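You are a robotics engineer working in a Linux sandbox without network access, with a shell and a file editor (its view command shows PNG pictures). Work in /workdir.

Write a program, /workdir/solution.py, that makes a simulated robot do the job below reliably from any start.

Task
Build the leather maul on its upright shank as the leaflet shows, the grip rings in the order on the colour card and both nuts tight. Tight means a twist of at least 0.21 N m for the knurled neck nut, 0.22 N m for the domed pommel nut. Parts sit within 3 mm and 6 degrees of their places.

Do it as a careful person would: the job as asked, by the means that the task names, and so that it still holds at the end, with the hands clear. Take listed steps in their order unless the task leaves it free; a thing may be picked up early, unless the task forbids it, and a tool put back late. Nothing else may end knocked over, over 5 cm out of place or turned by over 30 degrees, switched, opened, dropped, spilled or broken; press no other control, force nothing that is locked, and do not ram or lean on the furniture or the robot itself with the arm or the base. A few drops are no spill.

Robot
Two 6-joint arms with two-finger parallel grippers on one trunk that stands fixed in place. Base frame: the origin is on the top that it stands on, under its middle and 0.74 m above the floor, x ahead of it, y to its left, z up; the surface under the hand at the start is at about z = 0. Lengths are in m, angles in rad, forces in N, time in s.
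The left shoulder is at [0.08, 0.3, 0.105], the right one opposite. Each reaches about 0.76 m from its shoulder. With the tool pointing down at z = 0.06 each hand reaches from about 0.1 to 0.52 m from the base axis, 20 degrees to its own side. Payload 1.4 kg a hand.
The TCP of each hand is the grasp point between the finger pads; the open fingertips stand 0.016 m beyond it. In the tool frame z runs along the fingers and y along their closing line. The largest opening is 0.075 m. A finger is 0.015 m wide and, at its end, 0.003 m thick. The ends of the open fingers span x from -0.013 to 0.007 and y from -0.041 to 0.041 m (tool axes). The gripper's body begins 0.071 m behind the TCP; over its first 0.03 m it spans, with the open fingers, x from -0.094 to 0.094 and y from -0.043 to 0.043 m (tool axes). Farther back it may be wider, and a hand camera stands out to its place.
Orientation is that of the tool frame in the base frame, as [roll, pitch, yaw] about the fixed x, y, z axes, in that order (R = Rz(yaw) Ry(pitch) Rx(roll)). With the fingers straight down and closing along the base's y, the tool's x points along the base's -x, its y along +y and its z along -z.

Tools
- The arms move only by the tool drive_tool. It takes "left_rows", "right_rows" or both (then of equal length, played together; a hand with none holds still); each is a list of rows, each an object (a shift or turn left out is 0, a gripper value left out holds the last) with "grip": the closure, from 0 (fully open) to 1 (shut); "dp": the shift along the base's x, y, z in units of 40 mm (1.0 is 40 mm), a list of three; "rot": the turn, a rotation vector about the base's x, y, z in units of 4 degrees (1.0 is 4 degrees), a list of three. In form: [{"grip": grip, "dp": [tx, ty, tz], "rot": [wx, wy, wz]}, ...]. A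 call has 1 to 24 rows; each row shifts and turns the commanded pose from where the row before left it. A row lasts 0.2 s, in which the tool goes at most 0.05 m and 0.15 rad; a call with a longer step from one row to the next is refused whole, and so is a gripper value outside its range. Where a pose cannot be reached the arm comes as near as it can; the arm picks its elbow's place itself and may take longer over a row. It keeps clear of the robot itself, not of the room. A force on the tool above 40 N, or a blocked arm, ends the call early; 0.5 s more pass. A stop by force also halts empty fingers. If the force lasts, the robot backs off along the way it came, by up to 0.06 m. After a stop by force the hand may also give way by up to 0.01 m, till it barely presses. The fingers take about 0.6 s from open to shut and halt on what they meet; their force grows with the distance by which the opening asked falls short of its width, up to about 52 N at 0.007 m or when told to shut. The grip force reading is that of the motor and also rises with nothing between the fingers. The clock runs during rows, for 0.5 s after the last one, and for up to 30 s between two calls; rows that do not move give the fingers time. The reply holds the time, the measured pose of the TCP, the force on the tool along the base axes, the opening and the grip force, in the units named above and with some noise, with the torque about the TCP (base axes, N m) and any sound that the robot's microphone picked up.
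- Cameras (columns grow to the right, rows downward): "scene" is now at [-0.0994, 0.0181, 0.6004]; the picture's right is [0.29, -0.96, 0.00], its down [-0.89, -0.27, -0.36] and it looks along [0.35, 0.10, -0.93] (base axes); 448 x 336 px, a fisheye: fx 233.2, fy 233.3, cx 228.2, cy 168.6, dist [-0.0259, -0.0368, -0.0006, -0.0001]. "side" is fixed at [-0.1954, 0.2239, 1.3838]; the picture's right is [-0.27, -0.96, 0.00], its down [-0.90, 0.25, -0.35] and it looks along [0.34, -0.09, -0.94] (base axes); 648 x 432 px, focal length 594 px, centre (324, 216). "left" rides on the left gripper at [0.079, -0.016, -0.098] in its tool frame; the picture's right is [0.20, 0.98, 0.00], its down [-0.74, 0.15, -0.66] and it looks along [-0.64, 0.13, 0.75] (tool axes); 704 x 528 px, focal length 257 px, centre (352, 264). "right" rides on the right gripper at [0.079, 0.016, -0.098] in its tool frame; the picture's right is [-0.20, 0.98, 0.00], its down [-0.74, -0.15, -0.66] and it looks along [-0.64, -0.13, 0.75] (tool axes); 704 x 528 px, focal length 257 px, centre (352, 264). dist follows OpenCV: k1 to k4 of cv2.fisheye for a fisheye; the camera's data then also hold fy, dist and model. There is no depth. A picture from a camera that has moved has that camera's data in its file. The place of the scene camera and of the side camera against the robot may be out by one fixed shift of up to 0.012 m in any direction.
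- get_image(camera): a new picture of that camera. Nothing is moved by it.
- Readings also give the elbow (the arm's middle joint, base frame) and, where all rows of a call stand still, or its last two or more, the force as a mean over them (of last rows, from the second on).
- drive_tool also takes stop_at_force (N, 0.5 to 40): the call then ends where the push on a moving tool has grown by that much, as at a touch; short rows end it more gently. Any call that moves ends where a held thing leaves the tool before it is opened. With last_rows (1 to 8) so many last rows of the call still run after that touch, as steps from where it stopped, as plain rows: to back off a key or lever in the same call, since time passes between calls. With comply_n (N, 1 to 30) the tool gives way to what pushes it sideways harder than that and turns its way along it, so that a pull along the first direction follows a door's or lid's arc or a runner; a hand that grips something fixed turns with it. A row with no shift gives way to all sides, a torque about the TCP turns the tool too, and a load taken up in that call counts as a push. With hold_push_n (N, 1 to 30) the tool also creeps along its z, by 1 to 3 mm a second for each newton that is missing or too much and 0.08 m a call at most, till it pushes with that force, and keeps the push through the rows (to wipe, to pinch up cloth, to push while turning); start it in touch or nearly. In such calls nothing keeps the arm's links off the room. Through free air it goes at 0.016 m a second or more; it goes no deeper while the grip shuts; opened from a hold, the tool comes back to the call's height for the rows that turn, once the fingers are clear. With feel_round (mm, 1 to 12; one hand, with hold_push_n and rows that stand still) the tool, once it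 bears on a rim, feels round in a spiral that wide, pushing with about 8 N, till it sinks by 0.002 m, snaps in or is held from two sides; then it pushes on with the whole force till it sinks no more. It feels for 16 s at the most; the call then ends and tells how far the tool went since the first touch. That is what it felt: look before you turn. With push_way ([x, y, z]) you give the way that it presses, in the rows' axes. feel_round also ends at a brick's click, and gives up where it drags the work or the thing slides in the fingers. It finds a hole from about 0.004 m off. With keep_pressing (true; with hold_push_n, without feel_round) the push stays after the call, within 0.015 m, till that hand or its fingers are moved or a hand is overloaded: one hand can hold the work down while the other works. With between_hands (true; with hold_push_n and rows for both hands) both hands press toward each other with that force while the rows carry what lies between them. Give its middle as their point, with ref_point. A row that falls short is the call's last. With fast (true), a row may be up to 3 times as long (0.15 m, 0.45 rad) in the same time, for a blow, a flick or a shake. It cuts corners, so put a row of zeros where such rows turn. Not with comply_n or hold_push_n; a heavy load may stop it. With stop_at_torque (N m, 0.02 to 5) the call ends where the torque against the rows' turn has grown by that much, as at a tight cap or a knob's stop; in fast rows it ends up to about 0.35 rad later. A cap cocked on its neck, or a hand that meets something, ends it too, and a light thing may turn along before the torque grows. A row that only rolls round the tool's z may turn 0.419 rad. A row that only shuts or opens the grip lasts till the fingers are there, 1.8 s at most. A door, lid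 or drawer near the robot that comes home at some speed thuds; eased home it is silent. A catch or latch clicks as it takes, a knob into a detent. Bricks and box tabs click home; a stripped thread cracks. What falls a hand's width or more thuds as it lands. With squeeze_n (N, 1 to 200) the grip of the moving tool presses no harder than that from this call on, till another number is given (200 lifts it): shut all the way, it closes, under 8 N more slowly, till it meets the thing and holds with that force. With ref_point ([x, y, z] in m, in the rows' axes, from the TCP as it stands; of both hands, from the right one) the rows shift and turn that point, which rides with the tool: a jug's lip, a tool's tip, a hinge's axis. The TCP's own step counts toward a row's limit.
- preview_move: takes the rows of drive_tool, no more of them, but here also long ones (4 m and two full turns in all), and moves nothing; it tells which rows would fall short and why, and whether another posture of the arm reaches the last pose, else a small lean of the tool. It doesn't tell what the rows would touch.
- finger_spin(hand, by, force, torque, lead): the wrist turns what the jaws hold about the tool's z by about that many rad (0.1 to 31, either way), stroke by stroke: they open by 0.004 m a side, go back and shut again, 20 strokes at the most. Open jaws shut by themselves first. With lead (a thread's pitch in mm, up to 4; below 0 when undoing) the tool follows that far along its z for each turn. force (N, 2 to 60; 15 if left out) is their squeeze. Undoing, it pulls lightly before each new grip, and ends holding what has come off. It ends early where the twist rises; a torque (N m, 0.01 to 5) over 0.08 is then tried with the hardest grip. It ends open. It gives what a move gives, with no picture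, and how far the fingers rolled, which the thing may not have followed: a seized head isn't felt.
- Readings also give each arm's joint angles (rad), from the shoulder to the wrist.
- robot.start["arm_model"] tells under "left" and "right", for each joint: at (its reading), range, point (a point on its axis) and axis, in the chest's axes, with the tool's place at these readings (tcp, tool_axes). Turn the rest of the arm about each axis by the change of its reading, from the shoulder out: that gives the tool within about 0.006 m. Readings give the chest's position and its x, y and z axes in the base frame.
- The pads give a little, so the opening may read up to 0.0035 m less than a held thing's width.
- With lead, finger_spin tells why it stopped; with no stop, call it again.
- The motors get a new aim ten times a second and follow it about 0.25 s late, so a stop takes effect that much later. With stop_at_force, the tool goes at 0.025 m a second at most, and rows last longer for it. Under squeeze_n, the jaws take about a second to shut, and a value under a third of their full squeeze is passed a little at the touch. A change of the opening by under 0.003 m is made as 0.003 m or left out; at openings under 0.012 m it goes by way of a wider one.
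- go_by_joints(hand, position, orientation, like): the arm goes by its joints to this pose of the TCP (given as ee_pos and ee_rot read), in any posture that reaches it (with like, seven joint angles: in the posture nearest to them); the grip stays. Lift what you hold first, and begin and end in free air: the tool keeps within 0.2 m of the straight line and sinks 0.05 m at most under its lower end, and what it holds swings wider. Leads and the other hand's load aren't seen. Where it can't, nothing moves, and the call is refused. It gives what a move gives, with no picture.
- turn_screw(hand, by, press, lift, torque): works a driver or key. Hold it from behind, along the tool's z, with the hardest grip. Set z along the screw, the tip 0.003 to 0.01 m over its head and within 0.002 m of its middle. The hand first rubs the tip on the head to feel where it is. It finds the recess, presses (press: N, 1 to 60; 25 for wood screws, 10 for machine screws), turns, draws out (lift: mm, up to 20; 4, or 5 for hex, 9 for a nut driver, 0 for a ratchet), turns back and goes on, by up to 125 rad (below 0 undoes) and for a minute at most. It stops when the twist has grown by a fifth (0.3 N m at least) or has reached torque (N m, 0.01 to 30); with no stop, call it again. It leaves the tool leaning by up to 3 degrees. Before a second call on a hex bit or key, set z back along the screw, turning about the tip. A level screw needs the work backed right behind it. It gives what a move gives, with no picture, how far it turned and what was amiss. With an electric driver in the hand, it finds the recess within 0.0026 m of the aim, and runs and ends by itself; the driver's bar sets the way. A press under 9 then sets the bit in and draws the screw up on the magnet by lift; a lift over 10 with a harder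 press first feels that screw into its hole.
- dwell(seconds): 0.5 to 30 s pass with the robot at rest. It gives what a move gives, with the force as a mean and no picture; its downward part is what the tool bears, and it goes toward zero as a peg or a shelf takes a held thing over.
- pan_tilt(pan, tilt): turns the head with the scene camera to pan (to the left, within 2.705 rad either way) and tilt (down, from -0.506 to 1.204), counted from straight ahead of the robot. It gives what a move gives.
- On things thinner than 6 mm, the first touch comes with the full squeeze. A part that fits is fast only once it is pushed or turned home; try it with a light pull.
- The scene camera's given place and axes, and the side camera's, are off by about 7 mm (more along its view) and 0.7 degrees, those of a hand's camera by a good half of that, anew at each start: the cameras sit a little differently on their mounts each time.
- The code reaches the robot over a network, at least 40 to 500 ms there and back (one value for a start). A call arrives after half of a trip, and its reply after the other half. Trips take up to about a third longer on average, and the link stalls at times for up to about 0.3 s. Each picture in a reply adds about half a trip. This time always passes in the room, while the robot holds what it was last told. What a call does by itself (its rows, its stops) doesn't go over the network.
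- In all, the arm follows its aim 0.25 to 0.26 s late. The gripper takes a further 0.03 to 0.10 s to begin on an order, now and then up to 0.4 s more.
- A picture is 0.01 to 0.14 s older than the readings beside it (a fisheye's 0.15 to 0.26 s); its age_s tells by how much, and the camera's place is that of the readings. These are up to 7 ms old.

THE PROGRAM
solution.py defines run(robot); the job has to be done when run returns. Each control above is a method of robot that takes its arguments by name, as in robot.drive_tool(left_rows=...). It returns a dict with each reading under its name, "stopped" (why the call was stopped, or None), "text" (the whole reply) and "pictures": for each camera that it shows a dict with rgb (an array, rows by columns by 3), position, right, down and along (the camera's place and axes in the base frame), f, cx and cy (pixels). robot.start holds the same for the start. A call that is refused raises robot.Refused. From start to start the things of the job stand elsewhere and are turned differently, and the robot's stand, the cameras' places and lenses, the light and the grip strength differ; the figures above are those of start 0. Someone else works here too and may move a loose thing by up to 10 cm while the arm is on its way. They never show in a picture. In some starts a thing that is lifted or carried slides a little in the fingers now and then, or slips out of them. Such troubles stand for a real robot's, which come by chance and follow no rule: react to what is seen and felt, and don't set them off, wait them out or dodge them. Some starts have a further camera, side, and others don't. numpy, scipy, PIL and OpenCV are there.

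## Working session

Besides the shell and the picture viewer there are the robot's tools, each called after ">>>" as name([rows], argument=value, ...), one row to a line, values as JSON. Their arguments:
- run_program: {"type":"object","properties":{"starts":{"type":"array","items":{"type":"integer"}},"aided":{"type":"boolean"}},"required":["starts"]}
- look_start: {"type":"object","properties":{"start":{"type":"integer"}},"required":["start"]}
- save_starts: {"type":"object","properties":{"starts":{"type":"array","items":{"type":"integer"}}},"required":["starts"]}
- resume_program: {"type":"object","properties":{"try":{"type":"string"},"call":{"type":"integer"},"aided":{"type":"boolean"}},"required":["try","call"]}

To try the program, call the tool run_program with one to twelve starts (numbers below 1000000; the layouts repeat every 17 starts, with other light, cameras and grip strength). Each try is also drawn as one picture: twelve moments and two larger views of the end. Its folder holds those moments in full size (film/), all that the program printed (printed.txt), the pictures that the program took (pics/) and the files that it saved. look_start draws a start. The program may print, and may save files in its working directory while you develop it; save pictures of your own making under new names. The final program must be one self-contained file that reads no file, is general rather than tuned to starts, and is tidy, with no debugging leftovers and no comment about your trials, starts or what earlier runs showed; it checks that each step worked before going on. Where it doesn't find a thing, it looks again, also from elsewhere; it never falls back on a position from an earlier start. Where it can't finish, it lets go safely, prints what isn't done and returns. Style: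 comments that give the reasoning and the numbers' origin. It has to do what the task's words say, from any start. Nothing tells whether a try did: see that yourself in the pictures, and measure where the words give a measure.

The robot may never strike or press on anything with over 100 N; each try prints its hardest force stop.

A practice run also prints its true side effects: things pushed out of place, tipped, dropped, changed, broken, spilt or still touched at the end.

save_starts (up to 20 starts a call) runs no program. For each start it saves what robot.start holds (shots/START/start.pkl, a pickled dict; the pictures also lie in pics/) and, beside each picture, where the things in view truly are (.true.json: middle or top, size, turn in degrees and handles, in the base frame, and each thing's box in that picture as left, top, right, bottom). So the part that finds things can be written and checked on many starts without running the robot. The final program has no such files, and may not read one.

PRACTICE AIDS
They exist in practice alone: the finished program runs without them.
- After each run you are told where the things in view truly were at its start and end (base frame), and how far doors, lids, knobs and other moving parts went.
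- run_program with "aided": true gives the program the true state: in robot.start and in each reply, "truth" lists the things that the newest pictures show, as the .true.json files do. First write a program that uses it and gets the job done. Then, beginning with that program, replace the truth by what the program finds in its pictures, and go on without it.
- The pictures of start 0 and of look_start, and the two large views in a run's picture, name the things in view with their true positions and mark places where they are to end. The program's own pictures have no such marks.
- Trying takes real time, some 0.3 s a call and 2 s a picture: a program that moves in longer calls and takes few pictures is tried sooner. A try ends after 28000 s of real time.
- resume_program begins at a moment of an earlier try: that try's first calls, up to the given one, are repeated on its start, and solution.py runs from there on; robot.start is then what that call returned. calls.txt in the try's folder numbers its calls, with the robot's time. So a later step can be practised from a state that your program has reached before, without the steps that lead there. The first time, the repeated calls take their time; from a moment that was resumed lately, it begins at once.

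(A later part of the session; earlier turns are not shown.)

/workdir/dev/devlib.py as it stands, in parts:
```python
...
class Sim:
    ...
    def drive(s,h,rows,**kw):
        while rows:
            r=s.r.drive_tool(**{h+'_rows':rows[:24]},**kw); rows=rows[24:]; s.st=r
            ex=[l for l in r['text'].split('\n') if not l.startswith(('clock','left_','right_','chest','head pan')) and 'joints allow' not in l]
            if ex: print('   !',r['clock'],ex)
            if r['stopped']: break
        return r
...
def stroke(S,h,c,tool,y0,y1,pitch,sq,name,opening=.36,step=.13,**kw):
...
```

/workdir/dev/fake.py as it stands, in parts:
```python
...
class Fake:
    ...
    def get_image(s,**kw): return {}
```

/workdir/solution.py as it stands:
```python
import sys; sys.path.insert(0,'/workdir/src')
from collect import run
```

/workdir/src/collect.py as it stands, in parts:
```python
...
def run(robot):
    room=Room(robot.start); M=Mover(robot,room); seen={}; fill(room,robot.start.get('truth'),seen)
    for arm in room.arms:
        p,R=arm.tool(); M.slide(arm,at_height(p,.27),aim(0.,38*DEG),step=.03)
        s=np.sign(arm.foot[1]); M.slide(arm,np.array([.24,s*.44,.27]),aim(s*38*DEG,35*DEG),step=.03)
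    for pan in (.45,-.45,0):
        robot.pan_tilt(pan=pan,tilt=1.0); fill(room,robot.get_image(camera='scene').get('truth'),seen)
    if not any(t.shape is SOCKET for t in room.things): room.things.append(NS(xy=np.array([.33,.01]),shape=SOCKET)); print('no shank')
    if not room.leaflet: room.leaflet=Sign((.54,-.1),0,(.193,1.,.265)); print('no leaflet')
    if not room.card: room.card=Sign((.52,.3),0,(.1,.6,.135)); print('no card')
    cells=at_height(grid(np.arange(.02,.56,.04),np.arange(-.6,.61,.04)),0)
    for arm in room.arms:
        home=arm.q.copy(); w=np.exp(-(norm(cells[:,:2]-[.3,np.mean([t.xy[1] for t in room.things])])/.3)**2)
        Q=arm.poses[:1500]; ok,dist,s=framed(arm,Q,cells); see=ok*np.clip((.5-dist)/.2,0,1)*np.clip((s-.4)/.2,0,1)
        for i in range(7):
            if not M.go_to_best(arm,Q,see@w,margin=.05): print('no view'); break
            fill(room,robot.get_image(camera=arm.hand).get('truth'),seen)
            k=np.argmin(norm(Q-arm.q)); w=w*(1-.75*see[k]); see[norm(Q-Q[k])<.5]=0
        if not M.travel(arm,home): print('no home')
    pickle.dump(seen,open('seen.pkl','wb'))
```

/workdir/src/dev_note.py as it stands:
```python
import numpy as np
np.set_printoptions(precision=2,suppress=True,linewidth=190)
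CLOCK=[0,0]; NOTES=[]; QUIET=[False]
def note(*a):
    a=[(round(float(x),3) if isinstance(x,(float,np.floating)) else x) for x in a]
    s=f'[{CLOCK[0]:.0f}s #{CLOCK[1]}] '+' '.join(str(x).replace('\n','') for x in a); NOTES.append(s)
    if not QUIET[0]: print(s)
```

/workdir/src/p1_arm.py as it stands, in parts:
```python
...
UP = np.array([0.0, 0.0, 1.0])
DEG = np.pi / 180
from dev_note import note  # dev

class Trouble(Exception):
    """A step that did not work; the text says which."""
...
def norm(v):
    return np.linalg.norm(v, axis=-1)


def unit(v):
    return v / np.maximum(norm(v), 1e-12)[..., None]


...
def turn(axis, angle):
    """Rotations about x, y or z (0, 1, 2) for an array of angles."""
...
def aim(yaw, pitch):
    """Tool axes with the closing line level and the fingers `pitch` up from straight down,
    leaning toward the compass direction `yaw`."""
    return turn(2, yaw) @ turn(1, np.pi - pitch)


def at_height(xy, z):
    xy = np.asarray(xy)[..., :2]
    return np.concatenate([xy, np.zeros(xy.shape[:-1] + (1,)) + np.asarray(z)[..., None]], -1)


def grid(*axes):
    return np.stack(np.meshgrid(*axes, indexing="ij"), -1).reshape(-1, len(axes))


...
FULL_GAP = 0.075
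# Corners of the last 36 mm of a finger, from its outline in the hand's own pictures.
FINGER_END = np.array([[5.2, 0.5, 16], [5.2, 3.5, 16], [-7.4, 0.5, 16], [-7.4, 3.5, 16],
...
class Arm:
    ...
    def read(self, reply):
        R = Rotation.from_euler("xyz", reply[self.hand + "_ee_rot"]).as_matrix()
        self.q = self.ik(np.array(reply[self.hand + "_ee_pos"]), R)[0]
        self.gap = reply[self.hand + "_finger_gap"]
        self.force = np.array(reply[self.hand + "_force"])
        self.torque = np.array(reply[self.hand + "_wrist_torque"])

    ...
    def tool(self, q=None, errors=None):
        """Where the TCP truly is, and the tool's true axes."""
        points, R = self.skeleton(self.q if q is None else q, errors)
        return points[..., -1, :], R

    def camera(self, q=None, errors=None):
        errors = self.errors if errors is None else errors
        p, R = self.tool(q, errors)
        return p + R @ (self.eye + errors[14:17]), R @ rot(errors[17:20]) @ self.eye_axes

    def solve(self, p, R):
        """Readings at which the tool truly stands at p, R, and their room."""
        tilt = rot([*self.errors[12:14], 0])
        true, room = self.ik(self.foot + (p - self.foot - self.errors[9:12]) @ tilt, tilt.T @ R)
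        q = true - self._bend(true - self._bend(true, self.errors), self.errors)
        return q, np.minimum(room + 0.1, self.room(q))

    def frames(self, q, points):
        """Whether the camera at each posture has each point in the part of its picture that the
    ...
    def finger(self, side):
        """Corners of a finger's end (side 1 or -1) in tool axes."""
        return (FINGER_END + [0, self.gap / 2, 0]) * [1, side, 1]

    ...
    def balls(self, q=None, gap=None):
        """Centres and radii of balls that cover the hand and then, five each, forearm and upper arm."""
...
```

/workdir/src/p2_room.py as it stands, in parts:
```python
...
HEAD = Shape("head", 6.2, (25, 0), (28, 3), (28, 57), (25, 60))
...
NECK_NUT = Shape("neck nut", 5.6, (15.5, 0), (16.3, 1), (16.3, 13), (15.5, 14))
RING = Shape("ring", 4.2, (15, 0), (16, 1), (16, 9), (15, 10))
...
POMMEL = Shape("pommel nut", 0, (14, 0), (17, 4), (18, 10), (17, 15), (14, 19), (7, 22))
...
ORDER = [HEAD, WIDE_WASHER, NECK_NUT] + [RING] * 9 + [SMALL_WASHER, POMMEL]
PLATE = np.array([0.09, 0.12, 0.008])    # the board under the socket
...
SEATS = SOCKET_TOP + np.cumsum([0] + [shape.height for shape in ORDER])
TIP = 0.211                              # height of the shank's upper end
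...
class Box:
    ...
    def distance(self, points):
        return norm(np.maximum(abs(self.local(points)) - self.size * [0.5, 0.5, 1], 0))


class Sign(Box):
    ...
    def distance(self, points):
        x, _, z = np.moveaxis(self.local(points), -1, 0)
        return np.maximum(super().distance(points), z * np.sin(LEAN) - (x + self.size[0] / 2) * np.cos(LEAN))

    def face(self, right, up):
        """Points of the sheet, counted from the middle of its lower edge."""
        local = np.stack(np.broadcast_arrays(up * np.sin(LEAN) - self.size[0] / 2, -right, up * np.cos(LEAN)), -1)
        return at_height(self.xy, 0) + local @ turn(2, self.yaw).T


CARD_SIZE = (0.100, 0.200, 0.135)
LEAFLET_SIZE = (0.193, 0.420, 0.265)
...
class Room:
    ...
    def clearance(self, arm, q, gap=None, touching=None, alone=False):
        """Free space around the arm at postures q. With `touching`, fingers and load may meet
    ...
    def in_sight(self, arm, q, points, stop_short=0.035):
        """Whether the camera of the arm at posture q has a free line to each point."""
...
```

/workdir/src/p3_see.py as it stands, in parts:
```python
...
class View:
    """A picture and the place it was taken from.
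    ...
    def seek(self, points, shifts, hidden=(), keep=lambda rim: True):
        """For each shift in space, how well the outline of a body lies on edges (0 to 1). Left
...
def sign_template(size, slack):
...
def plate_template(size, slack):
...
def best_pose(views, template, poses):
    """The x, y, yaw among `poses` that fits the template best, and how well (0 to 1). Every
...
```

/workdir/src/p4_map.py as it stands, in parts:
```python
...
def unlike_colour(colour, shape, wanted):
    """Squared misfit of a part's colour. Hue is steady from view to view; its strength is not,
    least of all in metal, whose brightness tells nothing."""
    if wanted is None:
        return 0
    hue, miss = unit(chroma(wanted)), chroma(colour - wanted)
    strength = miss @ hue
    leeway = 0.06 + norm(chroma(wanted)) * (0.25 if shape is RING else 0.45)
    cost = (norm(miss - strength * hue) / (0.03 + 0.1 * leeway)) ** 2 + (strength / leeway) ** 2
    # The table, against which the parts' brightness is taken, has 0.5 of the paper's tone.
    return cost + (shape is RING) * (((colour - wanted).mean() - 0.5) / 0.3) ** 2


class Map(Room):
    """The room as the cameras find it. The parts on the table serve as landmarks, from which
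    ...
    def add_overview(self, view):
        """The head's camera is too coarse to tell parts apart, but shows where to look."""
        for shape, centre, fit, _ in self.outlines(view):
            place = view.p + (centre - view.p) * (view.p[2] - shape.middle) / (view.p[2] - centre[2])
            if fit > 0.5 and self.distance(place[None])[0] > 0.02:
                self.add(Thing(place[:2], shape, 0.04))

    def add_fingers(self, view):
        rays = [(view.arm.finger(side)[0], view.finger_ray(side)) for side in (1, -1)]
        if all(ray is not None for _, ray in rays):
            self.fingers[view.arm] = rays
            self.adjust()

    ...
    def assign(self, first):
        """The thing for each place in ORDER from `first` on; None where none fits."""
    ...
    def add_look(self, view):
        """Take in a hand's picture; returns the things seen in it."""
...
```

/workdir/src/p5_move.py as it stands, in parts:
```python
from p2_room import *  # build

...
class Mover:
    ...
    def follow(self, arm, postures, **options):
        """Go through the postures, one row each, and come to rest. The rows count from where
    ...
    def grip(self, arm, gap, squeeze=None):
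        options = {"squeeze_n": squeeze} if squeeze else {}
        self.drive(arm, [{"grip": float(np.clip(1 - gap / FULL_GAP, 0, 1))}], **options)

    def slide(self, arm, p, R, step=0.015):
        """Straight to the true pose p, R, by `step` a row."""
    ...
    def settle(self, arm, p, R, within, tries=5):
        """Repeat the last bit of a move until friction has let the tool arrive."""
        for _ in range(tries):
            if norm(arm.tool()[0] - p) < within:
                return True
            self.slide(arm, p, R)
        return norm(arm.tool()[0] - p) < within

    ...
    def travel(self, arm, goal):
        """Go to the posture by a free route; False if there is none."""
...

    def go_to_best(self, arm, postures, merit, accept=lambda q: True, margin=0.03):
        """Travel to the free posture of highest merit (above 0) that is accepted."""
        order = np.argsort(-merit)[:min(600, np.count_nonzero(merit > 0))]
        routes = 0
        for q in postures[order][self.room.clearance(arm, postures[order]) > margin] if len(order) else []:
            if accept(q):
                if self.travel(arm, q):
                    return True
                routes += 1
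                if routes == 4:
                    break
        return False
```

```bash
cd /workdir/src; export OMP_NUM_THREADS=1; python3 - <<'EOF'
s=open('p4_map.py').read()
s=s.replace('''    cost = (norm(miss - strength * hue) / (0.03 + 0.1 * leeway)) ** 2 + (strength / leeway) ** 2
''','''    cost = (norm(miss - strength * hue) / (0.07 if shape is NECK_NUT else 0.035 + 0.1 * leeway)) ** 2
    cost += (strength / leeway) ** 2
''').replace("- 0.5) / 0.3) ** 2","- 0.45) / 0.4) ** 2")
open('p4_map.py','w').write(s)
s=open('p5_move.py').read()
s=s.replace("from p2_room import *  # build","from p4_map import *  # build")
a=s.index('    def go_to_best')
s=s[:a]+'''    def go(self, arm, goal):
        """Travel to the posture, with the other arm moved aside if it is in the way."""
        if self.travel(arm, goal):
            return
        other = self.room.other(arm)
        self.make_way(other, np.linspace(arm.q, goal, 8))
        if not self.travel(arm, goal):
            raise Trouble(f"the {arm.hand} arm finds no free way")

    def rests(self, arm):
        """Postures with the hand drawn back over its own foot; the first points a little outward."""
        bearing = np.sign(arm.foot[1]) * np.array([25, 45, 65, 85, 5, -15]) * DEG
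        p = arm.foot + np.c_[0.15 * np.cos(bearing), 0.15 * np.sin(bearing), np.full(6, 0.27)]
        return arm.solve(p, aim(bearing, np.full(6, 45 * DEG)))[0]

    def make_way(self, arm, postures):
        """Get this arm clear of the postures that the other one is about to take."""
        centres = self.room.other(arm).balls(postures)[0].reshape(-1, 3)
        radii = np.tile(self.room.other(arm).balls()[1], len(postures))
        choices = np.vstack([arm.q, self.rests(arm)])
        apart = np.array([(cdist(centres, c) - r - radii[:, None]).min() for c, r in map(arm.balls, choices)])
        for k in np.argsort(-np.minimum(apart, 0.05), kind="stable"):
            if k == 0 or self.travel(arm, choices[k]):
                return

    def park(self, arm):
        return any(norm(arm.q - q) < 0.1 or self.travel(arm, q) for q in self.rests(arm))

    def go_to_best(self, arm, postures, merit, share=lambda q: 1):
        """Travel to the free posture with the most merit. `share` tells how much of a posture's
        merit holds; it is slow, so only the most promising ones are asked."""
        order = np.argsort(-merit)[:min(400, np.count_nonzero(merit > 0))]
        if len(order):
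            order = order[self.room.clearance(arm, postures[order]) > 0.03]
        ranked = []
        for k in order[:80]:
            if len(ranked) > 3 and merit[k] < ranked[0][0]:
                break
            ranked = sorted(ranked + [(merit[k] * share(postures[k]), k)], reverse=True)
            ranked = [item for item in ranked if item[0] > 0]
        return any(self.travel(arm, postures[k]) for _, k in ranked[:5])
'''
open('p5_move.py','w').write(s)
EOF
cat > p6_look.py <<'EOF'
from p5_move import *  # build


# ---------------------------------------------------------------------------- finding things

# Places on the table that one of the arms can reach, 4 cm apart.
CELLS = at_height(grid(np.arange(0, 0.62, 0.04), np.arange(-0.64, 0.65, 0.04)), 0.005)


class Finder(Mover):
    """Moves the cameras about and keeps the map up to date."""

    def picture(self, arm):
        return self.robot.get_image(camera=arm.hand)["pictures"][arm.hand]

    def view(self, arm):
        return View(self.picture(arm), arm, self.room.table_colour)

    def overview(self, pan=0.0, tilt=1.0):
        self.robot.pan_tilt(pan=pan, tilt=tilt)
        # The fisheye's picture is up to 0.26 s old, so the head has to rest first.
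        self.robot.dwell(seconds=0.5)
        return View(self.robot.get_image(camera="scene")["pictures"]["scene"], None, self.room.table_colour)

    def raise_hands(self):
        """Nothing is known of the table yet, so the hands go straight up and then back."""
        for arm in self.room.arms:
            self.grip(arm, FULL_GAP)
            self.slide(arm, at_height(arm.tool()[0], 0.27), aim(0.0, 38 * DEG), step=0.03)
            self.slide(arm, *arm.tool(self.rests(arm)[0]), step=0.03)

    def find_fixtures(self):
        """The shank's plate, the card and the leaflet, roughly, from the head's camera."""
        far = np.arange(0.25, 0.76, 0.012), np.arange(-0.7, 0.71, 0.012), np.arange(-60, 61, 4) * DEG
        near = np.arange(0.12, 0.55, 0.008), np.arange(-0.5, 0.51, 0.008), np.arange(-90, 90, 15) * DEG
        wanted = [(Box, PLATE, plate_template(PLATE, 0.008), grid(*near)),
                  (Sign, CARD_SIZE, sign_template(CARD_SIZE, 0.012), grid(*far)),
                  (Sign, LEAFLET_SIZE, sign_template(LEAFLET_SIZE, 0.012), grid(*far))]
        best, views = [(0, None)] * 3, []
        for pan, tilt in ((0, 1.0), (0.5, 0.9), (-0.5, 0.9), (0, 0.7)):
            views.append(self.overview(pan, tilt))
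            self.room.table_colour = views[0].table_colour
            for k, (kind, size, template, poses) in enumerate(wanted):
                pose, score = best_pose(views[-1:], template, poses)
                if score > best[k][0]:
                    best[k] = score, kind(pose[:2], pose[2], size)
            note('fixtures', [(round(s, 2), b.xy, round(b.yaw / DEG)) for s, b in best])  # dev
            if min(score for score, _ in best) > 0.6:
                break
        for name, (score, _) in zip(("shank", "colour card", "leaflet"), best):
            if score < 0.45:
                raise Trouble(f"the {name} was not found")
        self.room.plate, self.room.card, self.room.leaflet = (box for _, box in best)
        self.room.add_overview(views[0])

    def scan(self, arm, points, weights, used):
        """Look from where the most of these weighted points show well, and unlike the `used`
        postures. Returns the picture and how well each point showed, or None."""
        def quality(q):
            framed, rays = arm.frames(q, points)
            steep = -unit(rays)[..., 2]
            # Within 0.3 m a ring is over 27 px wide; at 0.5 m, or under 25 degrees, its bore is lost.
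            return framed * np.clip((0.5 - norm(rays)) / 0.2, 0, 1) * np.clip((steep - 0.42) / 0.2, 0, 1)

        def share(q):
            worth = quality(q) * weights
            counted = worth > 0.02 * worth.max()
            return worth[counted] @ self.room.in_sight(arm, q, points[counted]) / worth.sum()

        postures = arm.poses[:2000]
        merit = quality(postures) @ weights
        for q in used:
            merit[norm(postures - q) < 0.5] = 0
        if not self.go_to_best(arm, postures, merit, share):
            return None
        used.append(arm.q)
        picture = self.picture(arm)
        seen = self.room.add_look(View(picture, arm, self.room.table_colour))
        note('scan', arm.hand, len(seen), 'of', len(self.room.things))  # dev
        return picture, quality(arm.q) * self.room.in_sight(arm, arm.q, points)

    def survey(self):
        """Calibrate each arm on seven pictures of the parts, then refine the fixtures' places."""
        room, views = self.room, []
        boxes = room.plate, room.card, room.leaflet
        edges = [sign.face(np.array([-0.4, 0, 0.4]) * sign.size[1], 0.005) for sign in boxes[1:]]
        marks = np.vstack([[at_height(t.xy, 0.005) for t in (*room.things, room.plate)], *edges])
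        points = np.vstack([marks, CELLS])
        for arm in room.arms:
            weights = np.r_[np.ones(len(marks)), 0.04 * np.exp(-(norm(CELLS[:, :2] - room.plate.xy) / 0.35) ** 2)]
            used, pictures = [], []
            while len(used) < 7 or room.looks[arm] < 5 and len(used) < 12:
                picture, shown = self.scan(arm, points, weights, used) or (None, None)
                if picture is None:
                    break
                pictures.append(picture)
                weights *= 1 - 0.5 * shown
            if room.looks[arm] < 3:
                raise Trouble(f"the {arm.hand} hand sees too few parts to be calibrated")
            # In the median of the pictures only the fingers stay sharp.
            room.add_fingers(View(dict(pictures[0], rgb=np.median([p["rgb"] for p in pictures], 0)), arm, room.table_colour))
            views += [(picture, arm) for picture in pictures]
            self.park(arm)
        views = [View(picture, arm, room.table_colour) for picture, arm in views]
        for box, template in zip(boxes, (plate_template, sign_template, sign_template)):
            pose = np.r_[box.xy, box.yaw]
            for slack, span in ((0.006, 0.036), (0.003, 0.006), (0.0015, 0.002)):
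                around = grid(*[np.linspace(-span, span, 13)] * 2, np.linspace(-1, 1, 7) * min(span / box.size[1] * 2, 0.2))
                pose, score = best_pose(views, template(box.size, slack), pose + around)
            note('refined', score, (pose[:2] - box.xy) * 1e3, (pose[2] - box.yaw) / DEG, pose[:2] * 1e3)  # dev
            box.xy, box.yaw = pose[:2], pose[2]
        note('fingers', [len(f) for f in room.fingers.values()])  # dev

    def look_at(self, arm, points, merit, used=()):
        """Take the arm to where all the points are in view. `merit` rates lines of sight."""
        framed, rays = arm.frames(arm.poses, points)
        merit = framed.all(1) * merit(rays.mean(1)) * (1 - 0.05 * norm(arm.poses - arm.q))
        for q in used:
            merit[norm(arm.poses - q) < 0.6] = 0
        return self.go_to_best(arm, arm.poses, merit, lambda q: self.room.in_sight(arm, q, points).all())

    def read_card(self):
        room = self.room
        corners = room.card.face(np.array([-0.04, 0.06, -0.04, 0.06]), np.array([0.02, 0.02, 0.13, 0.13]))
        facing = unit(np.cross(corners[2] - corners[0], corners[1] - corners[0]))
        for arm in sorted(room.arms, key=lambda arm: norm(arm.foot[:2] - room.card.xy)):
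            used = []
            while len(used) < 3 and self.look_at(arm, corners, lambda ray: unit(ray) @ facing * 0.2 / np.maximum(norm(ray), 0.2), used):
                used.append(arm.q)
                if room.read_card(self.view(arm)):
                    return
            self.park(arm)
        raise Trouble("the colour card could not be read")

    def find(self, index, near=None):
        """The part for this place in the order. If the map has none, the table is searched:
        first `near` where one was lost, then wherever the head's camera shows something new."""
        room = self.room
        unseen = np.ones(len(CELLS))
        used = {arm: [] for arm in room.arms}
        for look in range(24):
            thing = room.assign(index)[0]
            note('assign', room.costs.round(0))  # dev
            if thing:
                return thing
            if look % 8 == (0 if near is None else 2):
                for arm in room.arms:
                    self.park(arm)
                for pan in (0, 0.6, -0.6)[:1 + 2 * (look > 2)]:
                    room.add_overview(self.overview(pan, 1.1))
            hints = [t for t in room.things if not t.sightings]
            weights = np.exp(-(norm(CELLS[:, :2] - room.plate.xy) / 0.4) ** 2)
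            if near is not None:
                weights += 10 * np.exp(-(norm(CELLS[:, :2] - near) / 0.12) ** 2)
            points = np.vstack([CELLS, *(at_height(t.xy, 0.005) for t in hints)])
            weights = np.r_[weights * unseen, np.full(len(hints), 30)]
            focus = weights @ points / weights.sum()
            # The nearer arm takes two looks out of three.
            arm = sorted(room.arms, key=lambda arm: norm(arm.foot - focus))[look % 3 == 2]
            self.park(room.other(arm))
            _, shown = self.scan(arm, points, weights, used[arm]) or (None, np.zeros(len(points)))
            unseen *= 1 - 0.85 * shown[:len(CELLS)]
            ruled_out = [t for t, well in zip(hints, shown[len(CELLS):]) if well > 0.5 and not t.sightings]
            room.things = [t for t in room.things if t not in ruled_out]
        raise Trouble(f"the {ORDER[index].name} is nowhere to be seen")
EOF
cat > p7_job.py <<'EOF'
from p6_look import *  # build


# ---------------------------------------------------------------------------- the job

FINGERTIPS = np.array([0, 0, 0.015])      # the point between the fingertips, in tool axes
HOVER = 0.010                             # a part is lined up this far over the shank's tip
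# The tool cannot stand upright as high as the tip, and from 35 degrees on its camera comes too
# near the table at a flat part. So parts are taken at a slant, and threaded at the same one.
SLANTS = np.array([30, 35, 25]) * DEG
HEAD_SLANTS = np.array([55, 50, 45, 40, 35, 30]) * DEG
ANY_SLANTS = np.array([30, 20, 10, 0, -10, -20, -30]) * DEG


class Load:
    """A part in a hand; `centre` and `axes` are its pose in tool axes."""

    def __init__(self, shape, centre, axes):
        self.shape, self.centre, self.axes = shape, centre, axes


def heading(R):
    """The level direction in which a tool with a level closing line leans."""
    return np.cross(R[..., 1], UP)


def opening(shape):
    return min(2 * shape.radius + 0.02, FULL_GAP)


class Builder(Finder):
    """Takes the parts, threads them on the shank and tightens the nuts."""

    def __init__(self, robot):
        super().__init__(robot, Map(robot.start))
        self.done = 0                     # parts that are on the shank, nuts only once tight
        self.lost_at = None

    # ---- planning

    def rate(self, arm, xy, path, yaw, pitch, shape, touching):
        """Merit of taking the fingertips through `path`, pairs of (back from xy, height), for
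        each yaw and pitch. It is above 0 if the joints have room and nothing is touched."""
        R = aim(yaw, pitch)
        points = np.array([at_height(xy, z) - back * heading(R) for back, z in path])
        q, room = arm.solve(points - R @ FINGERTIPS, R)
        free = self.room.clearance(arm, q, opening(shape), touching, alone=True)
        return np.minimum((room - 0.05) / 0.25, (free - 0.001) / 0.015).min(0).clip(None, 1)

    def best_yaws(self, arm, xy, path, pitches, shape, touching):
        """For each pitch the best yaw, as square to the arm as may be, and its merit."""
        aside = np.arange(-84, 85, 7) * DEG
        yaws = np.arctan2(*(xy - arm.foot[:2])[::-1]) + aside
        merit = self.rate(arm, xy, path, *grid(yaws, pitches).T, shape, touching).reshape(len(yaws), -1)
        merit *= 1 - 0.15 * abs(aside[:, None])
        return yaws[merit.argmax(0)], merit.max(0)

    def at_table(self, arm, xy, shape, pitches, touching):
        return self.best_yaws(arm, xy, [(0, shape.hold + rise) for rise in (0, 0.03, 0.06)], pitches, shape, touching)

    def at_shank(self, arm, shape, pitches):
        over = TIP + HOVER + shape.hold
        path = [(0.07, over + 0.01), (0, over + 0.005), (0.07, max(TIP - 0.06, self.room.built + shape.hold))]
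        # Whether the fingers clear the rod is seen to when the part is let down.
        return self.best_yaws(arm, self.room.plate.xy, path, pitches, shape, self.room.plate)

    def direct_plan(self, xy, shape, touching):
        """Merit, arm, pitch and the yaws at table and shank for taking a part straight to its place."""
        pitches, plans = HEAD_SLANTS if shape is HEAD else SLANTS, []
        for arm in self.room.arms:
            there, take = self.at_table(arm, xy, shape, pitches, touching)
            here, thread = self.at_shank(arm, shape, pitches)
            merit = np.minimum(take, thread) * (1 - 0.08 * np.arange(len(pitches)))
            k = merit.argmax()
            plans.append((merit[k], arm, pitches[k], there[k], here[k]))
        return max(plans, key=lambda plan: plan[0])

    def free_spot(self, arm, shape, pitch, skip=None):
        """Where this arm can set a part down so that it can then be taken to the shank, and the yaw."""
        # Between the arms' feet and the shank there is sure to be table.
        spots = grid(np.arange(0.14, 0.43, 0.02), np.arange(-0.34, 0.35, 0.02))
        space = self.room.distance(at_height(spots, 0), skip) - shape.radius
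        order = np.argsort(norm(spots - self.room.plate.xy) + 0.5 * abs(norm(spots - arm.foot[:2]) - 0.3) - 2 * space.clip(0, 0.05))
        for xy in spots[order][space[order] > 0.025][:90:3]:
            yaw, merit = self.at_table(arm, xy, shape, [pitch], skip or True)
            if merit[0] > 0.2 and self.direct_plan(xy, shape, skip or True)[0] > 0.3:
                return xy, yaw[0]
        return None

    # ---- taking and setting down

    def holds(self, arm):
        """The pads give up to 3.5 mm; a part taken off its middle leaves a narrower gap."""
        return bool(arm.load) and -0.004 < arm.gap - 2 * arm.load.shape.radius < 0.002

    def take(self, arm, index, thing, yaw, pitch):
        """Grip the part and lift it a little, after a last look at it from above."""
        room, shape, R = self.room, thing.shape, aim(yaw, pitch)
        down = at_height(thing.xy, shape.hold) - R @ FINGERTIPS
        postures = arm.solve(down + np.array([[0.0], [0.06]]) * UP, np.array([R, R]))[0]
        self.make_way(room.other(arm), postures)
        self.grip(arm, opening(shape))
        self.go(arm, postures[1])
        seen = room.add_look(self.view(arm))
        if thing not in seen:
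            room.things, self.lost_at = [t for t in room.things if t is not thing], thing.xy
            raise Trouble(f"the {shape.name} is no longer where it was")
        if room.assign(index)[0] is not thing and thing.shape is not RING:
            raise Trouble(f"from close by that is not the {shape.name}")
        # This last sighting shares most of its errors with the posture that follows.
        centre = at_height(thing.sightings[-1].xy, shape.middle)
        down = at_height(centre, shape.hold) - R @ FINGERTIPS
        self.slide(arm, down + 0.025 * UP, R)
        self.settle(arm, down + 0.025 * UP, R, 0.002, 2)
        self.slide(arm, down, R, step=0.008)
        self.settle(arm, down, R, 0.001, 3)
        note('take', shape.name, arm.hand, round(yaw / DEG), round(pitch / DEG), 'off', (arm.tool()[0] - down) * 1e3, 'map', (thing.xy - centre[:2]) * 1e3)  # dev
        if arm.tool()[0][2] > down[2] + 0.004:
            raise Trouble(f"the fingers do not get down beside the {shape.name}")
        room.things, self.lost_at = [t for t in room.things if t is not thing], thing.xy
        self.grip(arm, 0, squeeze=45 if shape is HEAD else 30)
        p, R = arm.tool()
        arm.load = Load(shape, (centre - p) @ R * [1, 0, 1], R.T)
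        if self.holds(arm):
            self.slide(arm, p + 0.04 * UP, R)
        note('gap', arm.gap * 1e3)  # dev
        if not self.holds(arm):
            raise Trouble(f"the {shape.name} is not in the fingers")

    def set_down(self, arm, xy, yaw, pitch):
        """Stand the part on the table, and look at it there."""
        shape, R = arm.load.shape, aim(yaw, pitch)
        down = at_height(xy, shape.middle) - R @ arm.load.centre
        postures = arm.solve(down + np.array([[0.0], [0.05]]) * UP, np.array([R, R]))[0]
        self.make_way(self.room.other(arm), postures)
        self.go(arm, postures[1])
        self.slide(arm, down + 0.012 * UP, R)
        self.settle(arm, down + 0.012 * UP, R, 0.002, 2)
        self.slide(arm, down - 0.002 * UP, R, step=0.004)
        self.grip(arm, opening(shape))
        arm.load, self.lost_at = None, xy
        self.slide(arm, down + 0.06 * UP, R)
        self.room.add_look(self.view(arm))

    def relay(self, index, thing):
        """Move a part that cannot go straight to the shank to where it can."""
        plans = []
        for arm in self.room.arms:
            yaws, merits = self.at_table(arm, thing.xy, thing.shape, ANY_SLANTS, thing)
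            plans += [(merit, arm, yaw, pitch) for merit, yaw, pitch in zip(merits, yaws, ANY_SLANTS) if merit > 0]
        for _, arm, yaw, pitch in sorted(plans, key=lambda plan: -plan[0])[:6]:
            spot = self.free_spot(arm, thing.shape, pitch, thing)
            if spot:
                note('relay', thing.xy, spot[0])  # dev
                self.take(arm, index, thing, yaw, pitch)
                self.set_down(arm, *spot, pitch)
                return True
        return False

    # ---- threading

    def post_watcher(self, arm, hover, R):
        """Bring the other hand's camera to where it will see part and rod from the side."""
        watcher, now = self.room.other(arm), arm.q
        tip, side = at_height(self.room.plate.xy, TIP), R[:, 1]
        points = tip + np.array([[0, 0, -0.03], [0, 0, 0.025]])

        def merit(ray):
            square = abs(unit(ray[:, :2]) @ side[:2])
            slope = np.arcsin(-unit(ray)[:, 2])
            return (square > 0.6) * square * np.exp(-((norm(ray) - 0.17) / 0.15) ** 2 - ((slope - 0.25) / 0.5) ** 2)

        def share(q):
            # The place is judged as if the working arm were at the shank already.
            arm.q = arm.solve(hover, R)[0]
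            lower = arm.solve(hover - 0.08 * UP, R)[0]
            good = self.room.clearance(watcher, q) > 0.04 and self.room.in_sight(watcher, q, points, 0.09).all()
            arm.q = lower
            good = good and self.room.clearance(watcher, q) > 0.04
            arm.q = now
            return float(good)

        framed, rays = watcher.frames(watcher.poses, points)
        merits = framed.all(1) * merit(rays.mean(1)) * (1 - 0.03 * norm(watcher.poses - watcher.q))
        return watcher if self.go_to_best(watcher, watcher.poses, merits, share) else None

    def misalignment(self, arm, watcher):
        """The level shift that brings the part over the rod. Each camera measures the rod
        against the part across its own line of sight, so its calibration drops out."""
        room, load = self.room, arm.load
        rows, wanted, places = [], [], []
        for viewer in filter(None, (watcher, arm)):
            view = self.view(viewer)
            p, R = arm.tool(view.q if viewer is arm else None)
            centre = p + R @ load.centre
            across = view.across(centre)
            rod, clarity = view.rod(room.plate.xy, max(room.built + 0.003, TIP - 0.035), 0.007)
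            part = 0.0                     # the fingers centre the part in their own camera's view
            if viewer is watcher:
                fingers = [p + arm.finger(side) @ R.T for side in (1, -1)]
                near_finger = min(fingers, key=lambda corners: norm(corners.mean(0) - view.p))
                shifts = grid(np.arange(-0.008, 0.0081, 0.00025), np.arange(-0.008, 0.0081, 0.0005))
                tilts = np.arange(-12, 13, 4) * DEG
                scores = np.array([view.seek(centre + load.shape.points @ (R @ turn(1, tilt) @ load.axes).T,
                                             shifts @ [across, UP], [near_finger]) for tilt in tilts])
                scores -= (norm(shifts) / 0.008) ** 2 * 0.05 + (tilts[:, None] / (12 * DEG)) ** 2 * 0.04
                tilt, k = np.unravel_index(scores.argmax(), scores.shape)
                part, self.rise = shifts[k]
                note('   part', shifts[k] * 1e3, tilts[tilt] / DEG, scores.max())  # dev
            note('   rod', viewer.hand, rod * 1e3, clarity, 'range', norm(centre - view.p))  # dev
            rows.append(across[:2])
            places.append(rod)
            wanted.append(rod - part + across[:2] @ (room.plate.xy - centre[:2]))
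            dump(view, arm, room, rod, part, self.rise)  # dev
        if not watcher:
            rows.append(heading(R)[:2])
            places.append(0)
            wanted.append(rows[-1] @ (room.plate.xy - centre[:2]))
        room.plate.xy = room.plate.xy + 0.5 * np.linalg.solve(rows, places)
        return at_height(np.linalg.solve(rows, wanted), 0)

    def thread(self, arm, yaw, pitch):
        """Bring the part over the shank, line it up and start it down the rod."""
        room, shape, R = self.room, arm.load.shape, aim(yaw, pitch)
        hover = at_height(room.plate.xy, TIP + HOVER + shape.middle) - R @ arm.load.centre
        behind = hover - 0.07 * heading(R) + 0.008 * UP
        watcher = self.post_watcher(arm, hover, R)
        self.go(arm, arm.solve(behind, R)[0])
        self.settle(arm, behind, R, 0.003, 2)
        self.slide(arm, hover, R)
        # The pommel's blind hole takes only the first 4 mm of the rod.
        depth = 0.008 if shape is POMMEL else 0.012
        self.rise = 0
        for bias in 0.0015 * np.array([[0, 0], [0, 0], [1, 0], [-1, 0], [0, 1], [0, -1]]):
            for _ in range(3):
                self.settle(arm, hover, R, 0.0015, 3)
                shift = self.misalignment(arm, watcher)
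                hover = at_height(arm.tool()[0] + shift, hover[2])
                note('align', shift * 1e3)  # dev
                if norm(shift) < 0.004:
                    break
            touch = hover - HOVER * UP + bias @ [heading(R), R[:, 1]]
            self.settle(arm, touch + 0.006 * UP, R, 0.0006, 5)
            note('aimed', (arm.tool()[0] - touch) * 1e3)  # dev
            true_state(self, arm)  # dev
            self.slide(arm, touch - depth * UP, R, step=0.0016)
            sunk = touch[2] - arm.tool()[0][2]
            note('sunk', sunk * 1e3, (arm.tool()[0] - touch) * 1e3, arm.force)  # dev
            if not self.holds(arm):
                raise Trouble(f"the {shape.name} left the fingers")
            if sunk > (0.0015 if shape is POMMEL else 0.006):
                return touch, R
            self.slide(arm, hover + (depth - sunk) * UP, R, step=0.005)
        raise Trouble(f"the {shape.name} does not go on the shank")

    def let_down(self, arm, touch, R):
        """Take the part as far down as the gripper's body allows, and let it slide the rest."""
        shape, pitch = arm.load.shape, np.arccos(-R[2, 2])
        # The body begins 0.086 behind the fingertips; from 53 degrees on it passes behind the rod.
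        depth = min(TIP - self.room.built - 0.002, 1 if pitch > 53 * DEG else 0.07 / np.cos(pitch) - 0.005 + shape.hold)
        while touch[2] - arm.tool()[0][2] < depth - 0.004:
            before = arm.tool()[0][2]
            self.slide(arm, at_height(touch, max(before - 0.03, touch[2] - depth)), R, step=0.006)
            if before - arm.tool()[0][2] < 0.002 or norm(arm.force) > 15:
                break
        note('let down', (touch[2] - arm.tool()[0][2]) * 1e3, depth * 1e3, arm.force)  # dev

    def orbit(self, arm, centre, point, yaws, pitch, **options):
        """Swing the hand round the upright through `centre`, where it keeps its own `point`."""
        yaws = np.linspace(*yaws, int(abs(yaws[1] - yaws[0]) / 0.13) + 2)[1:]
        R = aim(yaws, np.full(len(yaws), pitch))
        return self.follow(arm, arm.solve(centre - R @ point, R)[0], **options)

    def let_go(self, arm):
        """Open and draw back level, which takes the fingers off the rod."""
        self.grip(arm, FULL_GAP)
        arm.load = None
        p, R = arm.tool()
        self.slide(arm, p - 0.07 * heading(R) + 0.005 * UP, R)

    def height_seen(self, view, index):
        """How far over its seat the part shows on the shank, and how clearly."""
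        shape = ORDER[index]
        centre = at_height(self.room.plate.xy, SEATS[index] + shape.middle)
        shifts = grid(np.arange(-0.004, 0.0041, 0.0005), np.arange(-0.012, TIP - SEATS[index], 0.0005))
        scores = view.seek(centre + shape.points, shifts @ [view.across(centre), UP], keep=lambda rim: rim[:, 2] > centre[2] - 0.002)
        dump_seat(view, self.room, index, shifts[scores.argmax()])  # dev
        return shifts[scores.argmax(), 1], scores.max()

    def mount(self, index):
        """Get one part from the table onto the shank."""
        shape = ORDER[index]
        thing = self.find(index, self.lost_at)
        merit, arm, pitch, there, here = self.direct_plan(thing.xy, shape, thing)
        note('plan', index, shape.name, thing.xy, merit, arm.hand)  # dev
        if merit < 0.15 and self.relay(index, thing):
            return False
        if merit <= 0:
            raise Trouble(f"the {shape.name} is out of reach")
        self.take(arm, index, thing, there, pitch)
        if shape is POMMEL:
            here = self.swing(arm, TIP + shape.hold, pitch, shape)[0]
        self.lost_at = self.room.plate.xy
        touch, R = self.thread(arm, here, pitch)
        if shape is POMMEL:
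            # A first turn while it is pressed on lets the thread catch.
            p, R = arm.tool()
            self.orbit(arm, p + R @ arm.load.centre, arm.load.centre, self.swing(arm, TIP + shape.hold, pitch, shape), pitch)
        else:
            self.let_down(arm, touch, R)
        self.let_go(arm)
        rise, clarity = self.height_seen(self.view(arm), index)
        note('seated', rise * 1e3, clarity)  # dev
        self.room.built, self.lost_at = SEATS[index + 1], None
        return True

    # ---- tightening

    def swing(self, arm, height, pitch, shape):
        """First and last yaw of the longest free clockwise swing round the shank, 110 degrees at most."""
        xy = self.room.plate.xy
        yaws = np.arctan2(*(xy - arm.foot[:2])[::-1]) + np.arange(90, -91, -5) * DEG
        merit = self.rate(arm, xy, [(0, height), (0, height + 0.012), (0.02, height)], yaws, np.full(len(yaws), pitch), shape, self.room.plate)
        for count in range(23, 1, -1):
            worst = np.array([merit[k:k + count].min() - 0.001 * abs(k + count / 2 - 18.5) for k in range(len(yaws) - count + 1)])
            if worst.max() > 0.3:
                return yaws[[worst.argmax(), worst.argmax() + count - 1]]
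        return yaws[[18, 18]]

    def tighten(self, index):
        """Run a nut down and tighten it, by swinging a hand round it stroke after stroke."""
        room, shape = self.room, ORDER[index]
        point = np.array([0, 0, 0.007])
        centre = at_height(room.plate.xy, SEATS[index] + shape.middle + 0.004)
        plans = [(arm, pitch, self.swing(arm, centre[2] - 0.005, pitch, shape))
                 for pitch in np.array([55, 50, 45, 40]) * DEG for arm in room.arms]
        arm, pitch, yaws = max(plans, key=lambda plan: round((plan[2][0] - plan[2][1]) / DEG) - 20 * abs(norm(centre - plan[0].foot) - 0.33))
        note('tighten', arm.hand, pitch / DEG, yaws / DEG)  # dev
        R = aim(np.linspace(*yaws, 7), np.full(7, pitch))
        self.make_way(room.other(arm), arm.solve(centre - R @ point, R)[0])
        start, R = centre - R[0] @ point, R[0]
        middle = aim(yaws.mean(), pitch)
        self.grip(arm, opening(shape))
        self.go(arm, arm.solve(centre - middle @ point - 0.06 * heading(middle) + 0.01 * UP, middle)[0])
        self.slide(arm, centre - middle @ point, middle)
        torques, tight = [], 0
        while tight < 3:
            if len(torques) * (yaws[0] - yaws[1]) > 11 * 2 * np.pi:
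                raise Trouble(f"the {shape.name} does not get tight")
            ahead = heading(arm.tool()[1])
            self.orbit(arm, centre, point, (yaws[0] - (yaws[0] - np.arctan2(ahead[1], ahead[0]) + 1) % (2 * np.pi) + 1, yaws[0]), pitch)
            self.settle(arm, start, R, 0.0015, 3)
            self.grip(arm, 0, squeeze=200)
            gap = arm.gap
            stopped = self.orbit(arm, centre, point, yaws, pitch)
            torques.append(arm.torque[2])
            note('stroke', gap * 1e3, arm.torque, arm.force, (arm.tool()[0] + arm.tool()[1] @ point - centre) * 1e3, stopped)  # dev
            tight = tight + 1 if torques[-1] - np.median(torques[:5]) > 0.22 else tight
            self.grip(arm, opening(shape))
        self.let_go(arm)
        rise, clarity = self.height_seen(self.view(arm), index)
        note('seated', rise * 1e3, clarity)  # dev

    # ---- the whole

    def recover(self):
        """After a fault: get the hands empty and into free space."""
        for arm in self.room.arms:
            if self.holds(arm):
                pitch = np.arccos(-arm.tool()[1][2, 2])
                spot = self.free_spot(arm, arm.load.shape, pitch)
                self.set_down(arm, *spot, pitch)
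            else:
                arm.load = None
                self.grip(arm, FULL_GAP)
                p, R = arm.tool()
                if p[2] < 0.06:
                    self.slide(arm, at_height(p, 0.08), R)
                elif norm(p[:2] - self.room.plate.xy) < 0.04:
                    self.let_go(arm)

    def build(self):
        self.raise_hands()
        self.find_fixtures()
        self.survey()
        self.read_card()
        for index, shape in enumerate(ORDER):
            for attempt in range(10):
                try:
                    if self.mount(index):
                        break
                except Trouble as trouble:
                    print(f"Trying again: {trouble}.")
                    self.recover()
            else:
                raise Trouble(f"the {shape.name} could not be put on")
            if shape in (NECK_NUT, POMMEL):
                self.tighten(index)
            self.done += 1


def run(robot):
    builder = Builder(robot)
    try:
        builder.build()
    except (Trouble, robot.Refused) as trouble:
        print(f"Stopped: {trouble}. Not done: {', '.join(shape.name for shape in ORDER[builder.done:])}.")
    for arm in builder.room.arms:
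        builder.park(arm)
EOF
cat >> dev_note.py <<'EOF'
import pickle,cv2
TRUTH=[None]; DUMPS=[]; LAST={}
def _pack(view):
    return dict(p=view.p,R=view.R,f=view.f,centre=view.centre,hand=view.arm.hand,q=view.q,pic=LAST.get('n'),truth=TRUTH[0],clock=tuple(CLOCK))
def dump(view,arm,room,rod,part,rise):
    p,R=arm.tool(view.q if view.arm is arm else None)
    DUMPS.append(dict(_pack(view),kind='align',worker=arm.hand,tool=(p,R),gap=arm.gap,shape=arm.load.shape.name,load=(arm.load.centre.copy(),arm.load.axes.copy()),xy=room.plate.xy.copy(),built=room.built,rod=rod,part=part,rise=rise))
def dump_seat(view,room,index,shift):
    DUMPS.append(dict(_pack(view),kind='seat',xy=room.plate.xy.copy(),index=index,shift=shift))
def true_state(b,arm):
    if not LAST.get('aided'): return
    T=b.robot.get_image(camera=arm.hand).get('truth') or []
    sh=[t for t in T if 'shank' in t['name']]; hi=[t for t in T if t['centre'][2]>.21]
    if sh and hi:
        p,R=arm.tool(); h=np.cross(R[:,1],[0,0,1]); d=np.array(hi[0]['centre'])-[*sh[0]['centre'][:2],.211+arm.load.shape.middle]
        note('   TRUE along,side,up',np.array([d@h,d@R[:,1],d[2]])*1e3,'tilt',hi[0]['tilt'],'model up',((p+R@arm.load.centre)[2]-.211-arm.load.shape.middle)*1e3)
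class Log:
    def __init__(s,robot):
        s.r=robot; s.start=robot.start; s.Refused=robot.Refused; s.log=[('start',{},s.strip(robot.start))]; LAST['aided']='truth' in robot.start; LAST['n']=0
    def strip(s,r):
        r=dict(r); r['pictures']={c:{k:v for k,v in p.items() if k!='rgb'} for c,p in r.get('pictures',{}).items()}; return r
    def __getattr__(s,n):
        f=getattr(s.r,n)
        def g(**kw):
            r=f(**kw); s.log.append((n,kw,s.strip(r))); CLOCK[0]=r.get('clock',CLOCK[0]); CLOCK[1]+=1
            if r.get('pictures'): LAST['n']+=1; TRUTH[0]=r.get('truth')
            ex=[l for l in r.get('text','').split('\n') if l and not l.startswith(('clock','left_','right_','chest','head pan')) and 'joints allow' not in l]
            if ex and n!='get_image': note('   !',n,' '.join(ex)[:300])
            return r
        return g
def logged(fn):
    def run(robot):
        import traceback
        L=Log(robot); QUIET[0]=True
        try: fn(L)
        except Exception: note(traceback.format_exc().replace('\n',' | ')); print(traceback.format_exc()[-900:])
        finally:
            pickle.dump(L.log,open('log.pkl','wb')); pickle.dump(DUMPS,open('dumps.pkl','wb')); open('notes.txt','w').write('\n'.join(NOTES)+'\n'); print('end',CLOCK,LAST['n'])
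    return run
EOF
sed -i 's/^from dev_note import note  # dev/from dev_note import note, dump, dump_seat, true_state  # dev/' p1_arm.py
cat > build.py <<'EOF'
"""python3 build.py [dev]: concatenate the sections into solution.py"""
import sys,glob,os
os.chdir('/workdir/src'); dev=len(sys.argv)>1
out=open('p0_head.txt').read() if os.path.exists('p0_head.txt') else ''
for f in sorted(glob.glob('p[1-9]_*.py')):
    L=[l for l in open(f).read().split('\n') if not l.endswith('# build') and (dev or not l.endswith('# dev'))]
    out+='\n'.join(L).rstrip('\n')+'\n'
if dev:
    out=out.replace('from dev_note import','import sys; sys.path.insert(0,"/workdir/src")\nfrom dev_note import',1)+'\nimport dev_note\nrun=dev_note.logged(run)\n'
    out=out.replace('print(f"Trying again','note("TROUBLE",trouble); print(f"Trying again').replace('print(f"Stopped','note("STOPPED",trouble); print(f"Stopped')
else:
    while '\n\n\n\n' in out: out=out.replace('\n\n\n\n','\n\n\n')
open('/workdir/solution.py','w').write(out); compile(out,'s','exec'); print(len(out.split('\n')),'lines')
EOF
python3 build.py dev
```

```text
1664 lines
```

>>> run_program(starts=[3,0], aided=true)

```text
start 3: the program ran to its end; ended at 123 s after 47 calls; force stops 0; side effects: none; picture: runs/017_start3/film.png
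truly, at the start (base frame, m): maul head middle [0.437, 0.109, 0.03], turned -86.0 degrees; wide brass washer middle [0.434, 0.273, 0.004], turned 121.0 degrees; leather grip ring middle [0.345, -0.192, 0.005], turned -80.0 degrees; leather grip ring middle [0.219, 0.285, 0.005], turned -69.0 degrees; leather grip ring middle [0.336, -0.126, 0.005], turned -22.0 degrees; leather grip ring middle [0.229, -0.048, 0.005], turned -139.0 degrees; leather grip ring middle [0.331, 0.337, 0.005], turned 38.0 degrees; leather grip ring middle [0.101, -0.133, 0.005], turned -145.0 degrees; leather grip ring middle [0.496, 0.04, 0.005], turned 71.0 degrees; leather grip ring middle [0.418, -0.286, 0.005], turned -34.0 degrees; leather grip ring middle [0.196, 0.063, 0.005], turned 82.0 degrees; small brass washer middle [0.241, 0.007, 0.004], turned 3.0 degrees; knurled neck nut middle [0.164, -0.143, 0.007], turned -163.0 degrees; domed pommel nut middle [0.439, -0.199, 0.011], turned 19.0 degrees; leaflet middle [0.599, -0.24, 0.133], turned -90.0 degrees; colour card middle [0.603, 0.175, 0.068], turned -85.0 degrees
truly, at the end (base frame, m): maul head middle [0.437, 0.109, 0.03], turned -86.0 degrees; wide brass washer middle [0.434, 0.273, 0.004], turned 121.0 degrees; leather grip ring middle [0.345, -0.192, 0.005], turned -80.0 degrees; leather grip ring middle [0.219, 0.285, 0.005], turned -69.0 degrees; leather grip ring middle [0.336, -0.126, 0.005], turned -22.0 degrees; leather grip ring middle [0.229, -0.048, 0.005], turned -139.0 degrees; leather grip ring middle [0.331, 0.337, 0.005], turned 38.0 degrees; leather grip ring middle [0.101, -0.133, 0.005], turned -145.0 degrees; leather grip ring middle [0.496, 0.04, 0.005], turned 71.0 degrees; leather grip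 ring middle [0.418, -0.286, 0.005], turned -34.0 degrees; leather grip ring middle [0.196, 0.063, 0.005], turned 82.0 degrees; small brass washer middle [0.241, 0.007, 0.004], turned 3.0 degrees; knurled neck nut middle [0.164, -0.143, 0.007], turned -163.0 degrees; domed pommel nut middle [0.439, -0.199, 0.011], turned 19.0 degrees; maul shank middle [0.33, 0.01, 0.11], turned -90.0 degrees
Traceback (most recent call last):
  File "/workdir/src/dev_note.py", line 42, in run
    try: fn(L)
         ~~^^^
  File "solution.py", line 1656, in run
    builder.build()
    ~~~~~~~~~~~~~^^
  File "solution.py", line 1636, in build
    self.survey()
    ~~~~~~~~~~~^^
  File "solution.py", line 1196, in survey
    pose, score = best_pose(views, template(box.size, slack), pose + around)
                                   ~~~~~~~~^^^^^^^^^^^^^^^^^
  File "solution.py", line 648, in sign_template
    if size == CARD_SIZE:
       ^^^^^^^^^^^^^^^^^
ValueError: The truth value of an array with more than one element is ambiguous. Use a.any() or a.all()

end [123.1, 47] 15

start 0: the program ran to its end; ended at 109 s after 46 calls; force stops 0; side effects: none; picture: runs/017_start0/film.png
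truly, at the start (base frame, m): maul head middle [0.38, 0.026, 0.03], turned 109.0 degrees; wide brass washer middle [0.238, 0.388, 0.004], turned 100.0 degrees; leather grip ring middle [0.274, -0.277, 0.005], turned 88.0 degrees; leather grip ring middle [0.303, 0.229, 0.005], turned -41.0 degrees; leather grip ring middle [0.251, -0.084, 0.005], turned 87.0 degrees; leather grip ring middle [0.48, 0.016, 0.005], turned 152.0 degrees; leather grip ring middle [0.252, 0.16, 0.005], turned 106.0 degrees; leather grip ring middle [0.024, -0.145, 0.005], turned 115.0 degrees; leather grip ring middle [0.133, 0.181, 0.005], turned 146.0 degrees; leather grip ring middle [0.248, -0.142, 0.005], turned -154.0 degrees; leather grip ring middle [0.375, 0.152, 0.005], turned -72.0 degrees; small brass washer middle [0.141, -0.277, 0.004], turned -141.0 degrees; knurled neck nut middle [0.275, -0.212, 0.007], turned -41.0 degrees; domed pommel nut middle [0.154, 0.087, 0.011], turned 161.0 degrees; colour card middle [0.473, 0.358, 0.068], turned -107.0 degrees; leaflet middle [0.521, -0.262, 0.133], turned -91.0 degrees
truly, at the end (base frame, m): maul head middle [0.38, 0.026, 0.03], turned 109.0 degrees; wide brass washer middle [0.238, 0.388, 0.004], turned 100.0 degrees; leather grip ring middle [0.274, -0.277, 0.005], turned 88.0 degrees; leather grip ring middle [0.303, 0.229, 0.005], turned -41.0 degrees; leather grip ring middle [0.251, -0.084, 0.005], turned 87.0 degrees; leather grip ring middle [0.48, 0.016, 0.005], turned 152.0 degrees; leather grip ring middle [0.252, 0.16, 0.005], turned 106.0 degrees; leather grip ring middle [0.024, -0.145, 0.005], turned 115.0 degrees; leather grip ring middle [0.133, 0.181, 0.005], turned 146.0 degrees; leather grip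 ring middle [0.248, -0.142, 0.005], turned -154.0 degrees; leather grip ring middle [0.375, 0.152, 0.005], turned -72.0 degrees; small brass washer middle [0.141, -0.277, 0.004], turned -141.0 degrees; knurled neck nut middle [0.275, -0.212, 0.007], turned -41.0 degrees; domed pommel nut middle [0.154, 0.087, 0.011], turned 161.0 degrees; colour card middle [0.473, 0.358, 0.068], turned -107.0 degrees; leaflet middle [0.527, -0.264, 0.133], turned -92.0 degrees
Traceback (most recent call last):
  File "/workdir/src/dev_note.py", line 42, in run
    try: fn(L)
         ~~^^^
  File "solution.py", line 1656, in run
    builder.build()
    ~~~~~~~~~~~~~^^
  File "solution.py", line 1636, in build
    self.survey()
    ~~~~~~~~~~~^^
  File "solution.py", line 1196, in survey
    pose, score = best_pose(views, template(box.size, slack), pose + around)
                                   ~~~~~~~~^^^^^^^^^^^^^^^^^
  File "solution.py", line 648, in sign_template
    if size == CARD_SIZE:
       ^^^^^^^^^^^^^^^^^
ValueError: The truth value of an array with more than one element is ambiguous. Use a.any() or a.all()

end [109.1, 46] 15
```

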